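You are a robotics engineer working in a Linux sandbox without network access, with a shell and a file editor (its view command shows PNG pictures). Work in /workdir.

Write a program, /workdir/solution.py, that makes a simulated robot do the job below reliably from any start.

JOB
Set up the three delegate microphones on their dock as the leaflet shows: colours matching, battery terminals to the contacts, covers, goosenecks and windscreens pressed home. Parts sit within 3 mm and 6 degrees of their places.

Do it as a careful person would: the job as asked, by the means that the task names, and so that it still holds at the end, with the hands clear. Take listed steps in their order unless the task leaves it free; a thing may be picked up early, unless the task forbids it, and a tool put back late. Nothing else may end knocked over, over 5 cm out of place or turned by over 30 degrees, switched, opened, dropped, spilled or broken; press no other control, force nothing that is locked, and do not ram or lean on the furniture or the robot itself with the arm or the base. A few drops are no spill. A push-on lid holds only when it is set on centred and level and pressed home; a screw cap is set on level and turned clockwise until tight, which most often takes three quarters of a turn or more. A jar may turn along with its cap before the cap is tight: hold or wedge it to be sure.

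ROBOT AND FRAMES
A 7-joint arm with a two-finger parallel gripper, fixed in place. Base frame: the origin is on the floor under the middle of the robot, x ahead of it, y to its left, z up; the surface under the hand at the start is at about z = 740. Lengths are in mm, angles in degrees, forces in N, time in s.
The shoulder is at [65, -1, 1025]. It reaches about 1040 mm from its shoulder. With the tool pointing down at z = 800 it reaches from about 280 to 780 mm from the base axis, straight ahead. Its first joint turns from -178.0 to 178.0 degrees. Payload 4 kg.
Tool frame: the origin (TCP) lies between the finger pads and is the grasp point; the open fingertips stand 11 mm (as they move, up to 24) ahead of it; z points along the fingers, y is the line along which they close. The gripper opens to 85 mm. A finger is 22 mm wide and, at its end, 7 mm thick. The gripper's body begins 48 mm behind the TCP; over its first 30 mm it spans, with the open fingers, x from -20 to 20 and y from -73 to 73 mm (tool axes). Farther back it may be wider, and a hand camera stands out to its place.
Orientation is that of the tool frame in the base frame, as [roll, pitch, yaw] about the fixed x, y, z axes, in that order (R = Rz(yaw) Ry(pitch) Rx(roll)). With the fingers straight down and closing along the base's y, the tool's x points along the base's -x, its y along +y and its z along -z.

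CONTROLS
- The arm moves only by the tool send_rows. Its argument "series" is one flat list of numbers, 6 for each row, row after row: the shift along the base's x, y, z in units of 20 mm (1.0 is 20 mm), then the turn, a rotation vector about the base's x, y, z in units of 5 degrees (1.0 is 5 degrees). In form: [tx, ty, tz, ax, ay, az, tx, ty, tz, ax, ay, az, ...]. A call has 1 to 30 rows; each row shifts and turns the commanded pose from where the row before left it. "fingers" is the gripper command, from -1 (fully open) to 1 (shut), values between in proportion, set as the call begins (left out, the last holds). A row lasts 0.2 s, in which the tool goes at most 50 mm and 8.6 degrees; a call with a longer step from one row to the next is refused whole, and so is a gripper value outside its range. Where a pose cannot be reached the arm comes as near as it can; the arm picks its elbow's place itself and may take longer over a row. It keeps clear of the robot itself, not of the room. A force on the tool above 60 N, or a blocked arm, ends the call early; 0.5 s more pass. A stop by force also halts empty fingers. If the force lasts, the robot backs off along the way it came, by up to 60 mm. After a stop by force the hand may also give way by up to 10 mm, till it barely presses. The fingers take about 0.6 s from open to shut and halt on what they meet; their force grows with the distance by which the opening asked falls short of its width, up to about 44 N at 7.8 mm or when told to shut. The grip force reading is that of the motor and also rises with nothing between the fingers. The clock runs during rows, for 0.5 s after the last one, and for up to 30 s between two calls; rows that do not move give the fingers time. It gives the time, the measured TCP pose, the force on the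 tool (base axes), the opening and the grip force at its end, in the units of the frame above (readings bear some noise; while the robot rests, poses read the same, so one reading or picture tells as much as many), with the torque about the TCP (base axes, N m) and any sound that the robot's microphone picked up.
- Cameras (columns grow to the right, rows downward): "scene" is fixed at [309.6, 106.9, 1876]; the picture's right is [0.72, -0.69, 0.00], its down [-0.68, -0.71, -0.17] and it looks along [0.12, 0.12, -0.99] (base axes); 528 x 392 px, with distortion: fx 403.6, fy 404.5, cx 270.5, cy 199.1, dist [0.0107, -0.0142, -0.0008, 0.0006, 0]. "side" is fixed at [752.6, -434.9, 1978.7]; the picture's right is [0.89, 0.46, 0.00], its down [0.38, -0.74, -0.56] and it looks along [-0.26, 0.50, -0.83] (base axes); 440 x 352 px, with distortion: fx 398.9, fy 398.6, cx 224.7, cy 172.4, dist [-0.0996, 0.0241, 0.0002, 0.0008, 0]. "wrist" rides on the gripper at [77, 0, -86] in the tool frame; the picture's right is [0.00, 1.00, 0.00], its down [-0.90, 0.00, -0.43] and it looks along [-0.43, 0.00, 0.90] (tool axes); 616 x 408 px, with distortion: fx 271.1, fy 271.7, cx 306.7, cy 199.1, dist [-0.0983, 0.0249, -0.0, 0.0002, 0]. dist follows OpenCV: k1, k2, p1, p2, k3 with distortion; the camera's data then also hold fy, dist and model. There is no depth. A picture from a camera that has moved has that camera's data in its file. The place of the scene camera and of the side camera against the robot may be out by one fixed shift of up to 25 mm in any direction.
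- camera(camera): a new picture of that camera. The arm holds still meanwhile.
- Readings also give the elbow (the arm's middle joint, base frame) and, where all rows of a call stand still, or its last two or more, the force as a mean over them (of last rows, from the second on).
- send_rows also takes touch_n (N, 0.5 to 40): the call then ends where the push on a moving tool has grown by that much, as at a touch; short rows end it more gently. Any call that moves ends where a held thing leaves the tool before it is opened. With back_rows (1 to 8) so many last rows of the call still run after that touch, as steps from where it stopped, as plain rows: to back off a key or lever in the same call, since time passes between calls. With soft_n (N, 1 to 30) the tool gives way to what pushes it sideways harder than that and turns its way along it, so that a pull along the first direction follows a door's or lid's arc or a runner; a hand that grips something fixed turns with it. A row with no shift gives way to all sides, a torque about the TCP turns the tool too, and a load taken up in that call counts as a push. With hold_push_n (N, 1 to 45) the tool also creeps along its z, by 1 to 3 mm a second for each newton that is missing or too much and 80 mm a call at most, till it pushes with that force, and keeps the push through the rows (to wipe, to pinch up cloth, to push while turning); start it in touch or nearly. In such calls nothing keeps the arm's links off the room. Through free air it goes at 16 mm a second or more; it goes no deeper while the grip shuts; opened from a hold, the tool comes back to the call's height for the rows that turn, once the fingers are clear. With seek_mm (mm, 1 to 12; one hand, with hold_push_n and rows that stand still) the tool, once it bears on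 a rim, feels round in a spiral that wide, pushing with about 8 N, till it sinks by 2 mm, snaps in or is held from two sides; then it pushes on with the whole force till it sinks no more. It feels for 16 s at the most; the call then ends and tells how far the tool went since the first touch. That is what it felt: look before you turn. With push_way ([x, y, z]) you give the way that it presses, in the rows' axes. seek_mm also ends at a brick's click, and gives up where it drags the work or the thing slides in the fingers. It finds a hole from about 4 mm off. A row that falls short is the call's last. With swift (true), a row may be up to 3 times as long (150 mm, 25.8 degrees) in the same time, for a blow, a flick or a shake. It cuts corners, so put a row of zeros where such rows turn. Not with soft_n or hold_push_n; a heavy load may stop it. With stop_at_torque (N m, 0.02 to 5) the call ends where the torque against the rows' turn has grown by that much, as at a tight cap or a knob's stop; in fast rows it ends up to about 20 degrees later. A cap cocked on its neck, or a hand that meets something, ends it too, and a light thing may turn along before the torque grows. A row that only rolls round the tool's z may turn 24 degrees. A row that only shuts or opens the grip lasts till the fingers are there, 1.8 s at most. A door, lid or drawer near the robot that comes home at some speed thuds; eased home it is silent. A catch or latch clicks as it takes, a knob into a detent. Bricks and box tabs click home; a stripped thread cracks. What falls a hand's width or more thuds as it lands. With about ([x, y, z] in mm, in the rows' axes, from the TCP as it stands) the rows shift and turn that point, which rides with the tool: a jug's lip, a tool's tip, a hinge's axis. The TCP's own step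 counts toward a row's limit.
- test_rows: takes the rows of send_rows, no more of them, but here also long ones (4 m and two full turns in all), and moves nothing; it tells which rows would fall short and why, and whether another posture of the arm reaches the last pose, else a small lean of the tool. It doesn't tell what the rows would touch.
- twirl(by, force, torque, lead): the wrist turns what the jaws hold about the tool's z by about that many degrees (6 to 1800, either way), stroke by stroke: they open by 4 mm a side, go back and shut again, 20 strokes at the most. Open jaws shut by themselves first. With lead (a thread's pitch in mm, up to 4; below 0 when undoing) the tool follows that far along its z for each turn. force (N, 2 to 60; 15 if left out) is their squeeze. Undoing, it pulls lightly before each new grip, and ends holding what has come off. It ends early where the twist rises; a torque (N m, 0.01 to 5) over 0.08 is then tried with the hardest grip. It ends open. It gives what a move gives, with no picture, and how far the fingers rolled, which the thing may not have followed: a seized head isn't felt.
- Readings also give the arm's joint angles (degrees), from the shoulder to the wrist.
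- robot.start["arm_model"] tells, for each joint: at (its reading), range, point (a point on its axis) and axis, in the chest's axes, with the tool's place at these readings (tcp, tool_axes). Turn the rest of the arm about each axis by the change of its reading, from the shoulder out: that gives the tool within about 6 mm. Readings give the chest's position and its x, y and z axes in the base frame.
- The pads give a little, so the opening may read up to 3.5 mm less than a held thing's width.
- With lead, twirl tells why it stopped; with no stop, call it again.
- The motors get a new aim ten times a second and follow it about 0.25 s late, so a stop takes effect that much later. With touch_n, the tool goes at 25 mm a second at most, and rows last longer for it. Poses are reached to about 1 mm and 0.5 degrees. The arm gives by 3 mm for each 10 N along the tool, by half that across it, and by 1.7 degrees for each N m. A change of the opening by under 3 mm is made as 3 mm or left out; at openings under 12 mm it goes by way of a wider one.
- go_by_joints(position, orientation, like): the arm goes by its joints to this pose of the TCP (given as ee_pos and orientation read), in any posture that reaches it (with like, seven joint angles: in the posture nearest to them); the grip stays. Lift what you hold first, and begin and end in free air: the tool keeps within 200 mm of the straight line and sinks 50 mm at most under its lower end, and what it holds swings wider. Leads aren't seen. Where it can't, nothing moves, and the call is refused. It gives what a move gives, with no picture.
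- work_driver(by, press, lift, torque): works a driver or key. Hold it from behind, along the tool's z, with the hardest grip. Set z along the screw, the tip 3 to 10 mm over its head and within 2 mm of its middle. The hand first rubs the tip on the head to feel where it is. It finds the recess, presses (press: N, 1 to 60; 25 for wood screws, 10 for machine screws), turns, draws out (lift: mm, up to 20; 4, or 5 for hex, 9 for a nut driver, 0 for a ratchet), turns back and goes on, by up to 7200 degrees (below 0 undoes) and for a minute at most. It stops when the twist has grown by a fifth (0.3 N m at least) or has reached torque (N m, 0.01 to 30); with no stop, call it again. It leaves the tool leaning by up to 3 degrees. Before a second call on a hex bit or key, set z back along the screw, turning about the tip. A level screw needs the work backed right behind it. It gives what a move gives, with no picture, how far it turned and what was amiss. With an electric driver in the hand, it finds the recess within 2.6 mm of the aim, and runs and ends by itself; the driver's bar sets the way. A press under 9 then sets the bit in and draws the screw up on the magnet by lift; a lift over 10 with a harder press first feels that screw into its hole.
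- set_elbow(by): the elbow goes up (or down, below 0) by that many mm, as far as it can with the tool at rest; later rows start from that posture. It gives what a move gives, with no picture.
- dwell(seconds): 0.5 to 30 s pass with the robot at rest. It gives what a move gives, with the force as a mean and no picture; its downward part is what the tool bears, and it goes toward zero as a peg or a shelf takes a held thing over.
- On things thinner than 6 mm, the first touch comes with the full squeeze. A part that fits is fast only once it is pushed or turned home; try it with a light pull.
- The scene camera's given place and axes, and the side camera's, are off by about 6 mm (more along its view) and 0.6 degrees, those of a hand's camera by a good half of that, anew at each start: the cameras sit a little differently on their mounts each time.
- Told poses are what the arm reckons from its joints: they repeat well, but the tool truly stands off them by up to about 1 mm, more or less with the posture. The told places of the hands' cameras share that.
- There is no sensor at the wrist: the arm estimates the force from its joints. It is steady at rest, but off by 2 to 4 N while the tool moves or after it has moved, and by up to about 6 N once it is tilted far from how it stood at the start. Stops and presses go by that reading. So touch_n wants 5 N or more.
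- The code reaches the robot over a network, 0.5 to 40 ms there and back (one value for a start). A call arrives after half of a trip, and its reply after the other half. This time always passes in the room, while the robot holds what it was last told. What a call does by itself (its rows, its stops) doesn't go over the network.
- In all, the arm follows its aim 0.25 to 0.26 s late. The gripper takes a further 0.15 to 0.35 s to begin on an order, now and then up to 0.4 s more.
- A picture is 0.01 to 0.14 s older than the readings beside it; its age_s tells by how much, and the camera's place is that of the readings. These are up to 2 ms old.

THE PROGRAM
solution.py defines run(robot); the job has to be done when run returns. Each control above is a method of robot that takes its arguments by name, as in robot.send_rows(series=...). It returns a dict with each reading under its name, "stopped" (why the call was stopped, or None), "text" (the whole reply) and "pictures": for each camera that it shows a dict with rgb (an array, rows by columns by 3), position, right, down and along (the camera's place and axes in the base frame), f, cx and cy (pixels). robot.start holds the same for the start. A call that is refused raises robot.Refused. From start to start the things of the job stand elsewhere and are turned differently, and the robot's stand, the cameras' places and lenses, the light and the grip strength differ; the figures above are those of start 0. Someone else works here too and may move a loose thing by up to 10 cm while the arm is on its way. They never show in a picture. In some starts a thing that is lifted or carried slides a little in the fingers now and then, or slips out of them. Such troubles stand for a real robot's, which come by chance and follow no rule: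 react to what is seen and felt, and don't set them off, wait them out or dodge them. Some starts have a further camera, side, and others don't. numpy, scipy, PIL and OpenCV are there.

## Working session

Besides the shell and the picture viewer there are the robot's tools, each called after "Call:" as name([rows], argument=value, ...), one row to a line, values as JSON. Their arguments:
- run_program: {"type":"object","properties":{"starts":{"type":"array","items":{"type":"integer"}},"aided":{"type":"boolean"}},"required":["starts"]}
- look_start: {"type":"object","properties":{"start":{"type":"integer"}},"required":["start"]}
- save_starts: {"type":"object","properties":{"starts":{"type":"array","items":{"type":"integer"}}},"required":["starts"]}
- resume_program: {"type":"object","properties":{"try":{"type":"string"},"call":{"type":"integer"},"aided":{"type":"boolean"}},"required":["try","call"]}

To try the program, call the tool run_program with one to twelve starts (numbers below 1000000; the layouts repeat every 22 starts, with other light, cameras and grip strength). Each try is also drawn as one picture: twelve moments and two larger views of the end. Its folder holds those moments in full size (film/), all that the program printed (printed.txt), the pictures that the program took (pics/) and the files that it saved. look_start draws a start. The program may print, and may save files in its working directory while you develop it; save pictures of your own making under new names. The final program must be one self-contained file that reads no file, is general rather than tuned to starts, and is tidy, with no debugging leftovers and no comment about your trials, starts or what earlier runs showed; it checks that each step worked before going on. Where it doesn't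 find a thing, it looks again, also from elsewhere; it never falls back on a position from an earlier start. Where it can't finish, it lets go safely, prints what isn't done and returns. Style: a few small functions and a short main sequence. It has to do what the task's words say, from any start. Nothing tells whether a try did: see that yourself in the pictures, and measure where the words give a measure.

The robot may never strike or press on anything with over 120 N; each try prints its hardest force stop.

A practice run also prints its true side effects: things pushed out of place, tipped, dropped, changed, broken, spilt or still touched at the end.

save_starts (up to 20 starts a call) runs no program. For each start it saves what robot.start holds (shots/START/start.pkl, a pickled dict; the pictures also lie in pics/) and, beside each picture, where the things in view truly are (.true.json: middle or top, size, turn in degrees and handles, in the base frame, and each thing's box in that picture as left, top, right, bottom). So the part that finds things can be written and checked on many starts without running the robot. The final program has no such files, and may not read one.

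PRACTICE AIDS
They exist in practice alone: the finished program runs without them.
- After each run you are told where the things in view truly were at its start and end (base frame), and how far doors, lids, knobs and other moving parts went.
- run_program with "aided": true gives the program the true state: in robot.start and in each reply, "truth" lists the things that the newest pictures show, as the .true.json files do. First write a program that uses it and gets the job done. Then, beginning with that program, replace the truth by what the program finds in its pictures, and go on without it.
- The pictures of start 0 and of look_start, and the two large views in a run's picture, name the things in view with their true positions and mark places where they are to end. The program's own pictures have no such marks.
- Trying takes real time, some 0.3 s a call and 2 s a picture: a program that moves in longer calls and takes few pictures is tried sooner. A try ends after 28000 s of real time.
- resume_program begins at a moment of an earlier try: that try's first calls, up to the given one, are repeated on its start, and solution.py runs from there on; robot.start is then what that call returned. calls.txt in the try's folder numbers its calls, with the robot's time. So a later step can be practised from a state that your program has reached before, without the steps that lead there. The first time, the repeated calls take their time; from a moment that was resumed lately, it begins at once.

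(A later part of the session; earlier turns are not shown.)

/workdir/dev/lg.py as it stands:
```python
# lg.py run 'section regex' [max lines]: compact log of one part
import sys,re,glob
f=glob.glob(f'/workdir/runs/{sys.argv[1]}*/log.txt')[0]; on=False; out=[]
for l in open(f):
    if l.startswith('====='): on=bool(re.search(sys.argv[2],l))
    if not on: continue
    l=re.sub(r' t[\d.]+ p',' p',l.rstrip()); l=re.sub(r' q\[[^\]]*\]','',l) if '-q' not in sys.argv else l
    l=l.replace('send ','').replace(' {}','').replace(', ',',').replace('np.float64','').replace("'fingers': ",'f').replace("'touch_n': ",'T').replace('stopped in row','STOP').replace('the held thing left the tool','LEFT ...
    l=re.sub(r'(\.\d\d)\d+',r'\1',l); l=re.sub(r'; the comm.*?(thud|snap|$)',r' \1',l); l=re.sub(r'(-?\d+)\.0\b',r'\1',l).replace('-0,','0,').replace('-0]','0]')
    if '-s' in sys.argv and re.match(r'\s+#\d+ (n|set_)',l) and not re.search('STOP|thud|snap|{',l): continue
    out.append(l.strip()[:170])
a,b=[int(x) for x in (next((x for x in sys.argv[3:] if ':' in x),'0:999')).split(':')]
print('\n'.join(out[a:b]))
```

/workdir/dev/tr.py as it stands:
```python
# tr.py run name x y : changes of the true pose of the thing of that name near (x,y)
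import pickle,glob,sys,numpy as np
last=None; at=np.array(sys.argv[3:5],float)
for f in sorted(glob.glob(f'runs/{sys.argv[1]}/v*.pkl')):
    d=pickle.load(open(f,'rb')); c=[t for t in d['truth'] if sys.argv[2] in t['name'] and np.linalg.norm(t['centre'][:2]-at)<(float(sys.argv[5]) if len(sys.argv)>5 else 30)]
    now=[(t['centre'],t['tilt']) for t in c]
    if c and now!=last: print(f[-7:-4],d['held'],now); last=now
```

```bash
cd /workdir && python dev/tr.py 015_start40 dock 540 40 120 | head; python dev/lg.py 015_start40 'unit .red' -s 0:30 | cut -c1-170; for s in 41 42 43 44 45 46 47; do echo "== $s"; awk '/^=====/{if(n)print p, n; p=$2 $3; n=""} /^DROP/{n=n " DROP-" $4} /^!!!!/{sub(/^!!!! [^:]*: /,""); if($0!~/forced/) n=n " |" substr($0,1,22)} /^PLAN.*STAGE/{n=n " S"} /^PLAN.*rack/{n=n " R"} /RELOCATED False/{n=n " NOTFOUND"} END{print p,n}' runs/015_start$s/log.txt | cut -c1-260; done
```

```text
001 None [([561.0, 65.0, 751.0], 0)]
016 None [([519.0, 10.0, 751.0], 0)]
349 None [([516.0, 10.0, 751.0], 0)]
===== unit (red) call 22 cpu 78
PLAN unit (red) cost 0.1 dock axis 0 (0,2,18) open 78 tool [589.1,289,772.8,180,0,-2.8] -> [465.7,71.5,786.9,179.9,0,90.2]
#23 n1 d[0,0,0] {f-0.83} p[551.9,26.5,976.8][179.9,0.3,-102.2] F[-0.6,0.1,-1.7] w78.3/0
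#25 LOOK v10
RECOG unit (red) True 0.87 moved [1.4,-0.8,0.2,0,0,0.1]
#27 n13 d[0.7,-0.7,-64.7] {T10} p[591.1,287.5,772.4][179.9,0,-2.8] F[-0.7,0.6,0] w78.3/0.1
#28 n1 d[0,0,0] {f1} p[591.2,287,772.9][-179.9,0.2,-2.7] F[-0.3,-1.4,-2.3] w58.1/49.7
DROP unit (red) carry
#31 n3 d[-21.3,-47.9,0] {f-0.64} p[563.4,222.3,848.2][-179.6,1.1,20.6] F[-1.1,-0.6,-1.4] w70.5/0.2
#33 n1 d[0,0,0] {f1} p[563.1,222.6,847.8][-179.6,1.2,20.6] F[-1.1,-0.6,-0.7] w0/36.4
!!!! unit (red): forced drop
#34 n1 d[0,0,0] {f0.74} p[563.1,222.6,847.8][-179.6,1.2,20.6] F[-1,-0.6,-0.7] w10.8/0.1
#36 n1 d[0,0,0] {f-1} p[563.7,222.1,912.8][-179.6,1.1,20.6] F[-0.3,0.3,-2] w84.8/0.1
RELOCATE unit (red) [560.2,221.4,815.8,-1.1,0.4,-69.4]
#38 LOOK v11
#40 LOOK v12
#42 LOOK v13
CAND unit (red) ['1.04/0.79 [558,257,740,0,0,-64]','1.04/0.79 [558,257,740,0,0,-64]','0.96/0.80 [557,257,740,0,0,-64]'] cpu 104
RECOG cover (green) False 0.18 moved [0,0,0,0,0,0]
CAND cover (green) ['1.06/0.83 [593,192,740,0,0,-7]','1.06/0.83 [593,192,740,0,0,173]','1.06/0.83 [593,192,740,0,0,173]'] cpu 118
RECOG cover (blue) True 0.91 moved [1.1,-0.3,-0.1,0,0,0]
RELOCATED True [557.5,257.3,739.9,0,0,-64.2]
PLAN unit (red) cost 0.2 dock axis 0 (0,2,18) open 78 tool [559.3,258.2,773.1,180,0,25.8] -> [465.7,71.5,786.9,179.9,0,90.2]
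#43 n1 d[0,0,0] {f-0.83} p[509.9,273.2,994.9][-179.8,0.1,133.7] F[-0.7,-0.1,-0.9] w78.8/0.1
#45 LOOK v14
RECOG unit (red) True 0.84 moved [0.3,-0.1,0.1,0,0,0]
#47 n14 d[-0.7,-0.3,-65.5] {T10} p[558.8,258.1,772.1][-179.9,0.1,26] F[-1.2,-0.9,-0.8] w78.8/0.1
#48 n1 d[0,0,0] {f1} p[558.5,257.8,772.5][-179.9,0.1,26] F[-0.4,0.5,-0.9] w58.1/49.7
#51 LOOK v15
GRIP unit (red) True score 0.99 sup 0.99 moved [0.3,0,0,-0.2,0.1,0]
== 41
unit(red)  |it slipped in the fing |it slipped in the fing |the fingers met someth DROP-carry S |it is not where it was
battery(red)  DROP-seat
cover(red)  DROP-rise |it slipped in the fing
cover(green)  DROP-carry
gooseneck(red)  |the fingers did not cl |the fingers did not cl
gooseneck(green)  |the fingers did not cl |the fingers did not cl |the fingers did not cl |the fingers did not cl |the fingers did not cl DROP-rise |it does not go in S |it slipped in the fing
gooseneck(blue)  |the fingers did not cl |the fingers did not cl
windscreen(red)  S |it is not where it was |it was pushed out of t
windscreen(green)  DROP-carry S |it is not home S DROP-rise
plate(red)  DROP-carry R |the fingers did not cl R
plate(green)  DROP-carry |a place is out of reac
plate(blue)  |it is not where it was |the hand met something NOTFOUND |!!!! GAVE UP plate (bl |plate (blue)
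== 42
battery(blue)  DROP-rise
cover(red)  DROP-rise
cover(blue)  DROP-carry
gooseneck(red)  |the fingers did not cl |the fingers did not cl
gooseneck(green)  DROP-carry |there is no way to tak |there is no way to tak |there is no way to tak |there is no way to tak |there is no way to tak |there is no way to tak |there is no way to tak |there is no way to tak |there is no way to tak |there is no wa
gooseneck(blue)  |the fingers did not cl |the fingers did not cl DROP-carry
windscreen(blue)  DROP-rise
plate(red)  |it is not where it was DROP-carry R
plate(blue)  DROP-carry NOTFOUND |!!!! GAVE UP plate (bl |gooseneck (green), win
== 43
unit(blue)  DROP-rise
battery(green)  DROP-rise
battery(blue)  DROP-carry S S DROP-carry S
cover(red)  DROP-seat S |the fingers did not cl S |the fingers did not cl S |the fingers did not cl |there is no way to tak |there is no way to tak |there is no way to tak S |the fingers did not cl |there is no way to tak |there is no way to tak |there is no w
cover(green)  DROP-carry
cover(blue)  DROP-seat S |the fingers did not cl S |the fingers did not cl S |the fingers did not cl S |the fingers did not cl S |the fingers did not cl S |the fingers did not cl S |the fingers did not cl S |the fingers did not cl S |the fingers did not cl S |
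gooseneck(red)  |the fingers did not cl |the fingers did not cl
gooseneck(green)  |the fingers did not cl DROP-seat
gooseneck(blue)  |the fingers did not cl |the fingers did not cl DROP-carry |there is no way to tak |there is no way to tak |there is no way to tak |there is no way to tak |there is no way to tak |there is no way to tak |there is no way to tak |there is no way
plate(blue)  |cover (red), cover (bl
== 44
unit(green)  DROP-carry
battery(red)  DROP-rise
battery(green)  DROP-carry
battery(blue)  DROP-carry |there is no way to tak |there is no way to tak
cover(red)  DROP-carry
gooseneck(red)  |the fingers did not cl
gooseneck(green)  |the fingers did not cl |the fingers did not cl DROP-carry
gooseneck(blue)  |the fingers did not cl |the fingers did not cl |the fingers did not cl |the fingers did not cl
windscreen(green)  DROP-carry
windscreen(blue)  S |it is not where it was S DROP-rise
plate(red)  DROP-seat
plate(green)  DROP-rise
plate(blue)  |!!!! All three microph
== 45
unit(red)  DROP-carry |the fingers met someth
unit(green)  DROP-carry
unit(blue)  |it is not where it was
cover(green)  DROP-seat S |the fingers did not cl S |the fingers did not cl
cover(blue)  DROP-carry S |it is not where it was S S |it is not where it was
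gooseneck(red)  |the fingers did not cl
gooseneck(blue)  |the fingers did not cl |the fingers did not cl |the fingers did not cl |the fingers did not cl |the fingers did not cl |the fingers did not cl |the fingers did not cl |the fingers did not cl
plate(red)  DROP-carry
plate(blue)  |!!!! All three microph
== 46
unit(green)  DROP-carry
battery(red)  DROP-seat
battery(blue)  DROP-carry S S
cover(green)  DROP-rise
cover(blue)  DROP-carry S S |it is not where it was |there is no way to tak |there is no way to tak |there is no way to tak S S |it is not where it was
gooseneck(red)  |the fingers did not cl |the fingers did not cl DROP-carry |it does not go in |the fingers did not cl
gooseneck(green)  |the fingers did not cl |the fingers did not cl DROP-carry
gooseneck(blue)  |the fingers did not cl |the fingers did not cl
windscreen(red)  DROP-carry |there is no way to tak |there is no way to tak |there is no way to tak |there is no way to tak |there is no way to tak |there is no way to tak |there is no way to tak |there is no way to tak |there is no way to tak |there is no way
plate(green)  DROP-seat
plate(blue)  DROP-seat |windscreen (red)
== 47
unit(green)  DROP-carry
battery(red)  DROP-rise
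battery(green)  DROP-carry
battery(blue)  DROP-seat |there is no way to tak
cover(blue)  DROP-rise
gooseneck(red)  |the fingers did not cl |the fingers did not cl |the fingers did not cl |the fingers did not cl |the fingers did not cl |the fingers did not cl |the fingers did not cl |the fingers did not cl
gooseneck(green)  |the fingers did not cl DROP-carry S
gooseneck(blue)  |the fingers did not cl |the fingers did not cl
windscreen(red)  DROP-rise
plate(green)  DROP-rise
plate(blue)  DROP-carry |!!!! All three microph
```

```bash
cd /workdir; ls; wc -l src/*; cat mk.sh; cat /tmp/ed.py
```

```text
dev
mk.sh
pics
runs
shots
solution.py
src
start0
tab.py
v
   66 src/a_geom.py
  172 src/b_models.py
  176 src/c_vision.py
  175 src/d_search.py
  114 src/e_plan.py
  216 src/f_grasp.py
  111 src/g_arm.py
  134 src/h_survey.py
  206 src/i_job.py
 1370 total
#!/bin/bash
# mk.sh: final build; mk.sh dev [extra files]: with logging
cd /workdir; if [ "$1" = dev ]; then shift; cat src/*.py dev/wrap.py "$@" > solution.py; else cat src/*.py > solution.py; fi; python -c "import ast;ast.parse(open('solution.py').read())"; wc -l solution.py
def sub(f,a,b):
    s=open(f).read(); assert s.count(a)==1,(f,a,s.count(a)); open(f,'w').write(s.replace(a,b))
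def func(f,name,new):
    import re
    s=open(f).read(); a=s.index('def '+name+'('); m=re.search(r'\n\n\n',s[a:]); b=a+m.start() if m else len(s)
    open(f,'w').write(s[:a]+new.strip('\n')+(s[b:] if m else '\n'))
```

```bash
cd /workdir; cat src/a_geom.py src/b_models.py
```

```text
"""Sets up three delegate microphones on their dock, guided by the wrist camera.

Every part has a model made of painted convex pieces. The models are fitted to the edges in the
pictures, on the table as well as in the hand, and they also serve to plan grasps and paths.
Lengths are in mm, angles in degrees, forces in N; poses are 4 x 4 matrices in the base frame.
"""
import itertools
from collections import namedtuple
from contextlib import suppress

import cv2
import numpy as np
from numpy.linalg import inv, norm
from scipy.spatial import ConvexHull
from scipy.spatial.transform import Rotation

TABLE = 740.0
COLOURS = ('red', 'green', 'blue')


class Trouble(Exception):
    """A step did not go as planned."""


# ---------------------------------------------------------------- poses

def motion(vector):
    """The pose given by a shift and a rotation vector."""
    pose = np.eye(4)
    pose[:3, :3] = cv2.Rodrigues(np.radians(np.array(vector[3:], float)))[0]
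    pose[:3, 3] = vector[:3]
    return pose


def frame(x=0, y=0, z=0, roll=0, pitch=0, yaw=0):
    return motion([x, y, z, 0, 0, yaw]) @ motion([0, 0, 0, 0, pitch, 0]) @ motion([0, 0, 0, roll, 0, 0])


def apply(pose, points):
    return np.asarray(points, float) @ pose[:3, :3].T + pose[:3, 3]


def step_between(start, end):
    """Shift and rotation vector, in base axes, that lead from one pose to another."""
    turn = Rotation.from_matrix(end[:3, :3] @ start[:3, :3].T).as_rotvec(degrees=True)
    return np.r_[end[:3, 3] - start[:3, 3], turn]


def stepped(pose, step):
    """The pose after a shift and a turn about its own origin, both in base axes."""
    result = motion(step)
    result[:3, :3] = result[:3, :3] @ pose[:3, :3]
    result[:3, 3] += pose[:3, 3]
    return result


def raised(pose, height):
    return frame(z=height) @ pose


def heading(vector):
    return np.degrees(np.arctan2(vector[1], vector[0]))


def angle(a, b):
    return np.degrees(np.arccos(np.clip(np.dot(a, b) / (norm(a) * norm(b)), -1, 1)))


# ---------------------------------------------------------------- models

HUES = {'red': 3, 'green': 205, 'blue': 125, 'purple': 69, 'wood': -54}
PAINTS = list(HUES) + ['pale', 'dark', 'dull', 'plain']


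def block(width, length, bottom, top, x=0, y=0):
    return np.array(list(itertools.product((x - width / 2, x + width / 2),
                                           (y - length / 2, y + length / 2), (bottom, top))), float)


def patch(width, length, height, x=0, y=0):
    return block(width, length, height - 0.05, height, x, y)


def turned(*rings, y=0):
    """A body of revolution about the z axis, from (radius, height) pairs."""
    around = np.linspace(0, 2 * np.pi, 28, endpoint=False)
    return np.array([(r * np.cos(a), y + r * np.sin(a), z) for r, z in rings for a in around])


def rounded(corners, radius):
    """A block with its edges rounded off."""
    ways = np.array([w for w in itertools.product((-1, 0, 1), repeat=3) if any(w)], float)
    inner = corners - radius * np.sign(corners - corners.mean(0))
    return (inner[:, None] + radius * ways / norm(ways, axis=1)[:, None]).reshape(-1, 3)


def edge_samples(hull):
    """Points along the edges of a convex hull: point, direction and the normals of both faces."""
    spacing = max(1.2, np.ptp(hull.points, axis=0).max() / 30)
    normals, samples = hull.equations[:, :3], []
    for face, others in enumerate(hull.neighbors):
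        for corner, other in enumerate(others):
            if other > face and normals[face] @ normals[other] < 0.9999:
                a, b = hull.points[np.delete(hull.simplices[face], corner)]
                count = int(norm(b - a) / spacing + 0.85)
                samples += [(a + (b - a) * (i + 0.5) / count, (b - a) / norm(b - a), normals[face], normals[other])
                            for i in range(count)]
    return np.array(samples)


class Shape:
    """Convex pieces, each given as (corner points, paint)."""

    def __init__(self, pieces):
        hulls = [ConvexHull(points) for points, _ in pieces]
        edges = [edge_samples(hull) for hull in hulls]
        self.edges = np.concatenate(edges)
        counts, flat = [len(e) for e in edges], [hull.volume < 0.2 * hull.area for hull in hulls]
        self.paints = np.repeat([PAINTS.index(paint) for _, paint in pieces], counts)
        outward = np.repeat(flat, counts) * np.sign(self.edges[:, 0, 2] - 1)
        self.probes = self.edges[:, 0] + np.outer(outward, [0, 0, 4])  # patches may be sunk
        self.solids = [np.unique(hull.equations.round(4), axis=0) for hull, thin in zip(hulls, flat) if not thin]
        self.pieces = [hull.points[hull.vertices] for hull in hulls]
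        corners = np.concatenate(self.pieces)
        self.corners = corners[ConvexHull(corners).vertices]
        box = np.c_[np.r_[np.eye(3), -np.eye(3)], np.r_[-corners.max(0), corners.min(0)]]
        self.bulk = np.r_[np.unique(ConvexHull(corners).equations.round(3), axis=0), box]
        self.centre, self.half = (corners.max(0) + corners.min(0)) / 2, np.ptp(corners, axis=0) / 2
        self.mark = self.pieces[0].mean(0)
        self.paint = PAINTS.index(pieces[0][1])
        self.mark_size = np.sqrt(np.prod(np.sort(np.ptp(self.pieces[0], axis=0))[1:]))


BAYS = {'red': -95, 'green': 0, 'blue': 95}
FOAM_GRIP = 24.0  # a tighter grip pinches the windscreen's hole


def dock_pieces(_):
    return ([(patch(50, 11, 23.2, x, -78.5), colour) for colour, x in BAYS.items()]
            + [(block(290, 175, 0, 23), 'pale')]
            + [(patch(60.4 + 2 * lip, 142.4 + 2 * lip, 21 + lip, x, 4.5), 'plain')
               for x in BAYS.values() for lip in (0, 2)])


def rack_pieces(_):
    return [(block(210, 120, 0, 30), 'wood')]


def leaflet_pieces(_):
    slope = frame(roll=60, z=6)
    sheet = apply(slope, patch(410, 295, 0, 0, 147.5))
    drawings = [(apply(slope, patch(25, 65, 0.1, 102.4 + 37.2 * i, 43.8)), colour) for i, colour in enumerate(COLOURS)]
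    return drawings + [(np.r_[sheet, sheet * [1, 1, 0]], 'pale')]


def unit_pieces(colour):
    return [(block(58, 140, 0, 35.7), colour), (block(34.2, 14, 35.6, 36.7, 0, -43.7), 'dull'),
            (patch(52.1, 63.1, 35.6, 0, 1.9), 'plain'), (patch(28.8, 50.7, 31.9, 0, 1.9), 'plain'),
            (patch(51, 4.9, 35.6, 0, -60.3), 'plain'), (turned((9.9, 35.9), (9.9, 36), y=52), 'dull'),
            (turned((6.9, 36.3), (6.9, 36.4), y=52), 'plain')]


def battery_pieces(_):
    body = rounded(block(26.4, 44, 0, 17.6, 0, -2), 1.6)
    return [(np.maximum(body, [-99, 10.5, -99]), 'purple'), (np.minimum(body, [99, 10.5, 99]), 'pale')]


def cover_pieces(colour):
    return [(block(50, 61, 0, 3.5), colour), (rounded(block(8, 34, 2, 14.4), 1.6), 'dull')]


def gooseneck_pieces(colour):
    return [(turned((8.8, 23.7), (8.8, 47.7), (5.3, 55)), colour), (turned((6, 0), (6, 23.7)), 'plain'),
            (turned((3.8, 55), (3.8, 127)), 'dark'), (turned((3.8, 127), (7.35, 131), (7.35, 141)), colour),
            (turned((4.85, 141), (4.85, 162.5), (3.55, 164.7)), 'plain')]


def windscreen_pieces(colour):
    dome = [(12.8 * np.cos(a), 24 + 12.8 * np.sin(a)) for a in np.radians([0, 18, 36, 54, 72, 86])]
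    return [(turned((11.2, 0.1), (12.8, 3.3), *dome), colour), (turned((5.9, 0.05), (5.9, 0.1)), 'plain')]


def plate_pieces(colour):
    return [(block(48, 3.2, 36, 44.2), colour), (block(48, 3.2, 0, 36), 'plain')]


def finger_reach(opening):
    """How far the fingertips stand ahead of the TCP."""
    return np.interp(opening, [0, 8, 26, 43, 64, 85], [23.9, 24.5, 24.0, 22.3, 17.9, 11.2])


def hand_solids(opening):
    """The fingers and the palm in the tool frame, a little oversize, as they hide things from the camera."""
    tip, gap = finger_reach(opening), opening / 2
    outlines = [[(12, gap - 1, tip + 1), (12, gap + 8, tip + 1), (12, gap - 1, tip - 55), (12, gap + 8, tip - 55)],
                [(12, gap + 6, tip - 15), (12, gap + 14, tip - 17), (12, gap + 22, tip - 50), (12, gap + 2, tip - 55)],
                [(19, gap - 1, tip - 46), (15, gap + 27, tip - 47), (15, 68, -78), (20, 6, -80)]]
    pieces = [[(side * x, finger * y, z) for x, y, z in outline for side in (-1, 1)]
              for outline in outlines for finger in (-1, 1)]
    return [ConvexHull(points).equations for points in pieces + [block(62, 76, -130, -62)]]


class Thing:
    """A thing of the job, with its latest known pose. A part belongs on its `host`.

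    `gripped` is its shape between the fingers, `origin` the pose from which it was last taken
    and `slot` its pose on the rack, if it came in there.
    """
    MODELS = {'dock': dock_pieces, 'rack': rack_pieces, 'leaflet': leaflet_pieces, 'unit': unit_pieces,
              'battery': battery_pieces, 'cover': cover_pieces, 'gooseneck': gooseneck_pieces,
              'windscreen': windscreen_pieces, 'plate': plate_pieces}

    def __init__(self, kind, colour=None, host=None):
        self.kind, self.colour, self.host = kind, colour, host
        pieces = self.MODELS[kind](colour)
        self.shape = self.gripped = Shape(pieces)
        if kind == 'windscreen':
            self.gripped = Shape([(points * [1, FOAM_GRIP / 25.4, 1], paint) for points, paint in pieces])
        self.pose, self.origin, self.slot, self.found_at = None, None, None, None
        self.lost, self.done, self.failed_grasps, self.insertions = False, False, [], 0

    def __str__(self):
        return f'{self.kind} ({self.colour})' if self.colour else self.kind

    @property
    def centre(self):
        return apply(self.pose, self.shape.centre)


def besides(things, *left_out):
    """The things whose place is known, but for some."""
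    return [thing for thing in things if thing.pose is not None and thing not in left_out]


def around(part, things):
    """The things that may hide a part; a battery shows even when it has sunk into a unit."""
    return [thing for thing in besides(things, part)
            if not thing.lost and (part.kind, thing.kind) != ('battery', 'unit')]
```

```bash
cd /workdir; cat src/c_vision.py src/d_search.py
```

```text
# ---------------------------------------------------------------- pictures

def paint_maps(rgb):
    """How much each pixel looks like each of PAINTS, from 0 to 1."""
    smooth = cv2.GaussianBlur(rgb, (0, 0), 0.7)
    level = np.log(smooth + 10)
    a, b = level[..., 0] - level[..., 1] + 0.03, level[..., 2] - level[..., 1] + 0.05
    maps = []
    for hue in np.radians(list(HUES.values())):
        along, across = a * np.cos(hue) + b * np.sin(hue), np.abs(b * np.cos(hue) - a * np.sin(hue))
        maps.append(np.clip((along - 1.2 * across - 0.12) / 0.16, 0, 1))
    grey = np.clip((0.4 - np.hypot(a, b)) / 0.2, 0, 1)
    dark, dull = np.clip((110 - smooth.max(2)) / 70, 0, 1), np.clip(1 - np.ptp(smooth, axis=2) / 70, 0, 1)
    maps += [grey * (1 - dark ** 2) * np.clip((b + 0.15) / 0.25, 0, 1), dark, dull, 0 * dark]
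    return np.dstack(maps).astype(np.float32)


class View:
    """A wrist picture. `mount` corrects the told place of the camera; it is shared by all views."""
    mount = np.eye(4)

    def __init__(self, picture, tool, opening):
        left, _, right = np.linalg.svd(np.array([picture['right'], picture['down'], picture['along']]).T)
        self.told = frame(*picture['position'])
        self.told[:3, :3] = left @ right
        self.tool, self.hand = tool, hand_solids(opening)
        self.focal = np.array([picture['f'], picture.get('fy', picture['f'])])
        self.middle = np.array([picture['cx'], picture['cy']])
        self.lens = np.array(picture.get('dist', [0] * 5), float)
        self.rgb = cv2.GaussianBlur(np.float32(picture['rgb']), (0, 0), 0.5)
        self.maps = paint_maps(np.float32(picture['rgb']))
        self.size = np.array(self.rgb.shape[1::-1])

    @property
    def camera(self):
        return self.told @ View.mount

    def pixels(self, points):
        """Where points of the camera frame show; those far out of view come out far off the picture."""
        flat = np.clip(points[..., :2] / np.maximum(points[..., 2:], 1e-3), -3, 3)
        (k1, k2), skew = self.lens[:2], self.lens[3:1:-1]
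        r2 = np.sum(flat ** 2, -1, keepdims=True)
        flat = flat * (1 + k1 * r2 + k2 * r2 ** 2 + 2 * (flat @ skew)[..., None]) + r2 * skew
        return flat * self.focal + self.middle

    def project(self, points):
        return self.pixels(apply(inv(self.camera), points))

    def on_level(self, pixels, height):
        """The points at a given height that show at these pixels."""
        flat = ((np.array(pixels, float) - self.middle) / self.focal).reshape(-1, 1, 2)
        flat = cv2.undistortPoints(flat, np.eye(3), self.lens)[:, 0]
        rays = np.c_[flat, np.ones(len(flat))] @ self.camera[:3, :3].T
        eye = self.camera[:3, 3]
        return eye + rays * (height - eye[2]) / np.minimum(rays[:, 2:], -0.05)

    def contains(self, pixels, border=3):
        return np.all((pixels >= border) & (pixels < self.size - border), -1)

    def paint_at(self, pixels, paints):
        cells = np.clip(np.rint(pixels).astype(int), 0, self.size - 1)
        return self.maps[cells[..., 1], cells[..., 0], paints]

    def hidden(self, points, things):
        """Which points the hand or any of the things keeps from the camera."""
        eye = self.camera[:3, 3]
        result = blocked(eye, points, self.tool, self.hand)
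        for thing in things:
            result |= blocked(eye, points, thing.pose, thing.shape.solids)
        return result


def blocked(eye, points, pose, solids):
    """Which of the lines from the eye to the points pass through one of the convex solids."""
    to_local = inv(pose)
    eye, points = apply(to_local, eye), apply(to_local, points)
    result = np.zeros(len(points), bool)
    for planes in solids:
        start, rate = planes[:, :3] @ eye + planes[:, 3] + 0.4, (points - eye) @ planes[:, :3].T + 1e-9
        crossing = -start / rate
        result |= np.where(rate < 0, crossing, 0).max(1) < np.where(rate > 0, crossing, 1).min(1).clip(max=1)
    return result


Outline = namedtuple('Outline', 'points pixels normals paints')


def outline(shape, view, sight, others=None):
    """The edges of a shape as seen at `sight`, its pose in the camera frame; normals point outward.

    With `others`, what they, the hand or the shape itself hide is left out and creases are added.
    """
    eye = inv(sight)[:3, 3]
    points, ways, face1, face2 = shape.edges.transpose(1, 0, 2)
    front1, front2 = (np.sum(face * (eye - points), 1) > 0 for face in (face1, face2))
    rim = front1 != front2
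    keep = rim.copy()
    if others is not None:
        keep |= front1 & front2 & (np.sum(face1 * face2, 1) < 0.3)
        keep[keep] = view.contains(view.pixels(apply(sight, points[keep])))
        keep[keep] = ~blocked(eye, shape.probes[keep], np.eye(4), shape.solids)
        keep[keep] = ~view.hidden(apply(view.camera @ sight, points[keep]), others)
    points = points[keep]
    pixels = view.pixels(apply(sight, points))
    along = view.pixels(apply(sight, points + 0.1 * ways[keep])) - pixels
    normals = along[:, ::-1] * [1, -1] / (norm(along, axis=1)[:, None] + 1e-9)
    outward = view.pixels(apply(sight, points + 0.1 * (face1 + face2)[keep])) - pixels
    normals *= np.sign(np.sum(normals * outward, 1))[:, None]
    return Outline(points, pixels, normals, np.where(rim, shape.paints, PAINTS.index('plain'))[keep])


def contrast(view, line, margin, shifts=np.zeros((1, 2))):
    """How well the paints lie inside an outline and not outside it, for each shift of the outline."""
    pixels = line.pixels + shifts[:, None]
    drop = (view.paint_at(pixels - margin * line.normals, line.paints)
            - view.paint_at(pixels + margin * line.normals, line.paints)) * view.contains(pixels)
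    paints = set(line.paints) - {PAINTS.index('plain')}
    return sum(drop[:, line.paints == paint].mean(1) for paint in paints) / max(len(paints), 1) + 0 * shifts[:, 0]


def nearest_edges(view, line, reach):
    """For each outline point, the likeliest edge along its normal: pixel and confidence."""
    offsets = np.arange(-reach - 2, reach + 2.1, 0.5)
    spots = np.float32(line.pixels[:, None] + offsets[:, None] * line.normals[:, None])
    side = np.float32(line.normals[:, None, ::-1] * [1, -1])
    colours = sum(cv2.remap(view.rgb, spots + k * side, None, cv2.INTER_CUBIC) for k in (-1, 0, 1)) / 3
    slope = norm(colours[:, 4:] - colours[:, :-4], axis=2)[:, 1:-1]
    paint = view.paint_at(spots, line.paints[:, None])
    drop = (paint[:, :-8] - paint[:, 8:]).clip(0, 1)
    before, here, after, offsets = slope[:, :-2], slope[:, 1:-1], slope[:, 2:], offsets[4:-4]
    trust = np.tanh(here / 30) * (0.4 + 0.6 * drop) * ((here >= before) & (here >= after) & (here > 7))
    best = np.arange(len(spots)), np.argmax(trust * np.exp(-(offsets / reach) ** 2), 1)
    fine = 0.25 * (before - after)[best] / np.minimum((before - 2 * here + after)[best], -1e-6)
    return line.pixels + (offsets[best[1]] + fine.clip(-0.5, 0.5))[:, None] * line.normals, trust[best]


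def adjust(shape, views, sight, spread, others, reaches):
    """Find the numbers x for which the shape at sight(x, i) lies on the edges of each view i.

    `spread` tells how far each number may be from zero. Also gives the share of the outline that fits.
    """
    x, spread, support = np.zeros(len(spread)), np.array(spread, float), 0.0
    for reach in reaches:
        lines = [(i, outline(shape, view, sight(x, i), others)) for i, view in enumerate(views)]
        matches = [(i, line, *nearest_edges(views[i], line, reach)) for i, line in lines if len(line.points)]
        if not matches:
            return x, 0.0

        def misses(x):
            return np.concatenate([np.sum((views[i].pixels(apply(sight(x, i), line.points)) - edges) * line.normals, 1)
                                   for i, line, edges, _ in matches])

        trust = np.concatenate([match[3] for match in matches])
        miss = misses(x)
        slopes = np.array([(misses(x + nudge) - miss) / 0.01 for nudge in 0.01 * np.eye(len(x))]).T
        change = np.zeros(len(x))
        for _ in range(4):
            weights = trust / (1 + ((miss + slopes @ change) / (0.35 * reach)) ** 2) ** 2 * (1.5 / reach) ** 2
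            change = -np.linalg.solve(slopes.T @ (slopes * weights[:, None]) + np.diag(spread ** -2),
                                      slopes.T @ (weights * miss) + x / spread ** 2)
        x = x + change
        support = np.mean((trust > 0.12) & (np.abs(miss + slopes @ change) < 0.7))
    return x, support


def fit(shape, views, pose, spread, others, axes=None, reaches=(8, 5, 3, 2, 1.5, 1.5)):
    """The pose near `pose` that suits the views best, and its support.

    `spread` holds the likely shifts and turns about `axes`, by default the base axes at the shape's centre.
    """
    axes = frame(*apply(pose, shape.centre)) if axes is None else axes
    local, cameras = inv(axes) @ pose, [inv(view.camera) @ axes for view in views]
    x, support = adjust(shape, views, lambda x, i: cameras[i] @ motion(x) @ local, spread, others, reaches)
    return axes @ motion(x) @ local, support


# ---------------------------------------------------------------- finding things

FLAT, FREE = (10, 10, 0.3, 0.1, 0.1, 10), (10, 10, 10, 15, 15, 15)
SHIFTS = np.array(list(itertools.product(range(-5, 6), repeat=2)))


def stray_paint(thing, view, others):
    """A half-size map of where the thing's colour shows in spots of its size that no other thing accounts for."""
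    paint = view.maps[..., thing.shape.paint].copy()
    for other in others:
        alike = (other.shape.paints == thing.shape.paint) | (other.kind == 'leaflet')
        points = apply(inv(view.camera) @ other.pose, other.shape.edges[alike, 0])
        if np.any(points[:, 2] > 30):
            hull = cv2.convexHull(np.int32(view.pixels(points[points[:, 2] > 30])))
            cv2.polylines(cv2.fillConvexPoly(paint, hull, 0), [hull], True, 0, 5)
    paint = cv2.resize(paint, None, fx=0.5, fy=0.5, interpolation=cv2.INTER_AREA)
    size = thing.shape.mark_size * view.focal[0] / max(view.camera[2, 3] - TABLE - 15, 80)
    return cv2.GaussianBlur(paint, (0, 0), 0.16 * size) - cv2.GaussianBlur(paint, (0, 0), 0.4 * size)


def peaks(strength):
    """The peaks of a half-size map, as (strength, pixel)."""
    rows, columns = np.nonzero((strength == cv2.dilate(strength, np.ones((7, 7)))) & (strength > 0.06))
    return list(zip(strength[rows, columns], np.c_[columns, rows] * 2 + 0.5))


def best_first(rated):
    return sorted(rated, key=lambda item: -item[0])


def slide(shape, view, pose):
    """Slide the shape's outline about the picture; gives the best score and the pixel where its mark then is."""
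    place = apply(pose, shape.mark)
    stride = max(1.5, max(3, shape.mark_size / 12) * view.focal[0] / norm(place - view.camera[:3, 3]))
    line = outline(shape, view, inv(view.camera) @ pose)
    scores = contrast(view, Outline(*(part[::len(part) // 90 + 1] for part in line)), stride, stride * SHIFTS)
    return scores.max(), view.project(place) + stride * SHIFTS[scores.argmax()]


def headings(shape, rest, place):
    """A resting pose with its mark at a place, turned all the way round."""
    start = frame(*-apply(rest, shape.mark)) @ rest
    count = 24 + 2 * int(norm(shape.half) / 4)
    return [frame(*place, yaw=yaw) @ start for yaw in np.linspace(0, 360, count, endpoint=False)]


def likeness(shape, views, pose, others, bonus=0):
    """How clearly the shape's paints end at its outline, plus a bonus; a shape that is barely in view scores low."""
    total, weight = 0, 0.3
    for view in views:
        sight = inv(view.camera) @ pose
        line = outline(shape, view, sight, others)
        share = min(1, len(line.points) / max(len(outline(shape, view, sight).points), 1)) ** 2
        margin = 1.3 + 0.5 * view.focal[0] / max(norm(sight[:3, 3]), 100)
        total, weight = total + share * (contrast(view, line, margin)[0] + bonus), weight + share
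    return total / weight


Match = namedtuple('Match', 'score pose support')


def is_buried(shape, pose, others):
    """Whether a shape would lie within the table or another thing."""
    for other in others:
        planes = other.shape.bulk @ inv(other.pose)
        depth = -np.max(planes[planes[:, 2] > -0.5] @ np.r_[apply(pose, shape.centre), 1])
        if other.kind in ('dock', 'rack', 'leaflet', 'unit', 'battery') and depth > 0.3 * min(other.shape.half):
            return True
    return apply(pose, shape.corners)[:, 2].min() < TABLE - 5


def match(shape, views, guess, spread, others, reach=8):
    """Fit a shape near a guess and rate the result."""
    views = [view for view in views if view.contains(view.project(apply(guess, shape.centre)), -50)]
    pose, support = fit(shape, views, guess, spread, others, reaches=np.geomspace(reach + shape.mark_size / 20, 1.7, 6))
    score = 0 if is_buried(shape, pose, others) else support * likeness(shape, views, pose, others, 0.6)
    return Match(score, pose, support)


def search(thing, views, others, rest):
    """The matches of a thing that lies on the table in a given resting pose."""
    shape, tried, guesses = thing.shape, [], []
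    height = apply(rest, shape.mark)[2]
    for _, pixel, view in best_first((*peak, view) for view in views for peak in peaks(stray_paint(thing, view, others))):
        place = view.on_level(pixel, height)[0]
        fresh = sum(norm(place - other) < shape.mark_size / 2 for other in tried) < 2
        if fresh and len(tried) < 60 and norm(place - view.camera[:3, 3]) < 800:
            tried.append(place)
            found = best_first((*slide(shape, view, pose), pose) for pose in headings(shape, rest, place))
            rival = next(f for f in found if norm(step_between(found[0][2], f[2])[3:]) > 100)
            guesses += [(score, frame(*view.on_level(pixel, height)[0] - place) @ pose)
                        for score, pixel, pose in (found[0], rival)]
    return [match(shape, views, pose, FLAT, others, 4) for score, pose in best_first(guesses)[:12] if score > 0.2]


def sightings(thing, views, others):
    """The likeliest places in space at which the views agree on stray paint of the thing's colour."""
    maps, rated, places = [stray_paint(thing, view, others) for view in views], [], []
    for view, strength in zip(views, maps):
        for _, pixel in best_first(peaks(strength))[:8]:
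            ray = np.linspace(view.on_level(pixel, TABLE)[0], view.on_level(pixel, TABLE + 90)[0], 30)
            votes, voters = 0, 1
            for witness, marks in zip(views, maps):
                pixels = witness.project(ray)
                seen = witness.contains(pixels) & ~witness.hidden(ray, [])
                columns, rows = np.int32(pixels.T / 2) * seen
                votes, voters = votes + seen * np.sqrt(marks[rows, columns].clip(0)), voters + seen
            rated.append((np.max(votes / voters), ray[np.argmax(votes / voters)]))
    for _, place in best_first(rated):
        if all(norm(place - other) > thing.shape.mark_size / 2 + 10 for other in places):
            places.append(place)
    return places[:3]


def meeting_point(views, pixels):
    """The point nearest to the lines of sight through one pixel of each view."""
    eyes = [view.camera[:3, 3] for view in views]
    rays = [view.on_level(pixel, TABLE)[0] - eye for view, pixel, eye in zip(views, pixels, eyes)]
    across = [np.eye(3) - np.outer(ray, ray) / (ray @ ray) for ray in rays]
    return np.linalg.solve(sum(across), sum(a @ eye for a, eye in zip(across, eyes)))


def hunt(thing, views, others, place, attitudes):
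    """The matches of a thing that lies in any of the attitudes, with its mark near a place."""
    shape, found, guesses = thing.shape, [], []
    views = [view for view in views if view.contains(view.project(place)) and not view.hidden(place[None], [])[0]]
    views = sorted(views, key=lambda view: norm(view.camera[:3, 3] - place))[:3]
    if len(views) < 2:
        return []
    for pose in (pose for attitude in attitudes for pose in headings(shape, attitude, place)):
        scores, pixels = zip(*(slide(shape, view, pose) for view in views))
        found.append((np.mean(scores), pose, pixels))
    for _, pose, pixels in best_first(found):
        pose = frame(*meeting_point(views, pixels) - place) @ pose
        if (apply(pose, shape.corners)[:, 2].min() > TABLE - 12
                and all(norm(step_between(pose, other)[3:]) > 25 for other in guesses)):
            guesses.append(pose)
            if len(guesses) == 24:
                break
    return [match(shape, views, pose, FREE, others) for pose in guesses]


def calibrate(dock, views):
    """Work out how the camera sits on the hand, from views of the dock taken all round."""
    axes = frame(*dock.centre)
    local, cameras = inv(axes) @ dock.pose, [inv(view.camera) @ axes for view in views]

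    def sight(x, i):
        return inv(motion(x[:6] + x[12 + 6 * i:18 + 6 * i])) @ cameras[i] @ motion(x[6:12]) @ local

    spread = [4, 4, 4, 0.5, 0.5, 0.5, 8, 8, 0.3, 0.02, 0.02, 3] + [0.3, 0.3, 0.3, 0.1, 0.1, 0.1] * len(views)
    x, support = adjust(dock.shape, views, sight, spread, [], (12, 9, 6, 4, 3, 2, 1.5, 1.5))
    View.mount, dock.pose = View.mount @ motion(x[:6]), axes @ motion(x[6:12]) @ local
    return support


RACK_SEATS = {'gooseneck': frame(y=28, z=14.3), 'plate': frame(y=-35, z=16)}


def seat_in_rack(rack, parts, views):
    """Work out which way round the rack stands and which colour stands in which of its seats."""
    def best_order(pose, kind):
        own = [part for part in parts if part.kind == kind]
        seats = [pose @ frame(x=x) @ RACK_SEATS[kind] for x in (-68, 0, 68)]
        scores = [[likeness(part.shape, views, seat, [rack]) for seat in seats] for part in own]
        order = max(itertools.permutations(range(3)), key=lambda o: sum(s[i] for s, i in zip(scores, o)))
        return [(score[i], part, seats[i]) for score, part, i in zip(scores, own, order)]

    options = [(pose, best_order(pose, 'gooseneck') + best_order(pose, 'plate'))
               for pose in (rack.pose, rack.pose @ frame(yaw=180))]
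    rack.pose, seated = max(options, key=lambda option: sum(score for score, _, _ in option[1]))
    for _, part, seat in seated:
        part.pose, part.slot = seat, inv(rack.pose) @ seat
```

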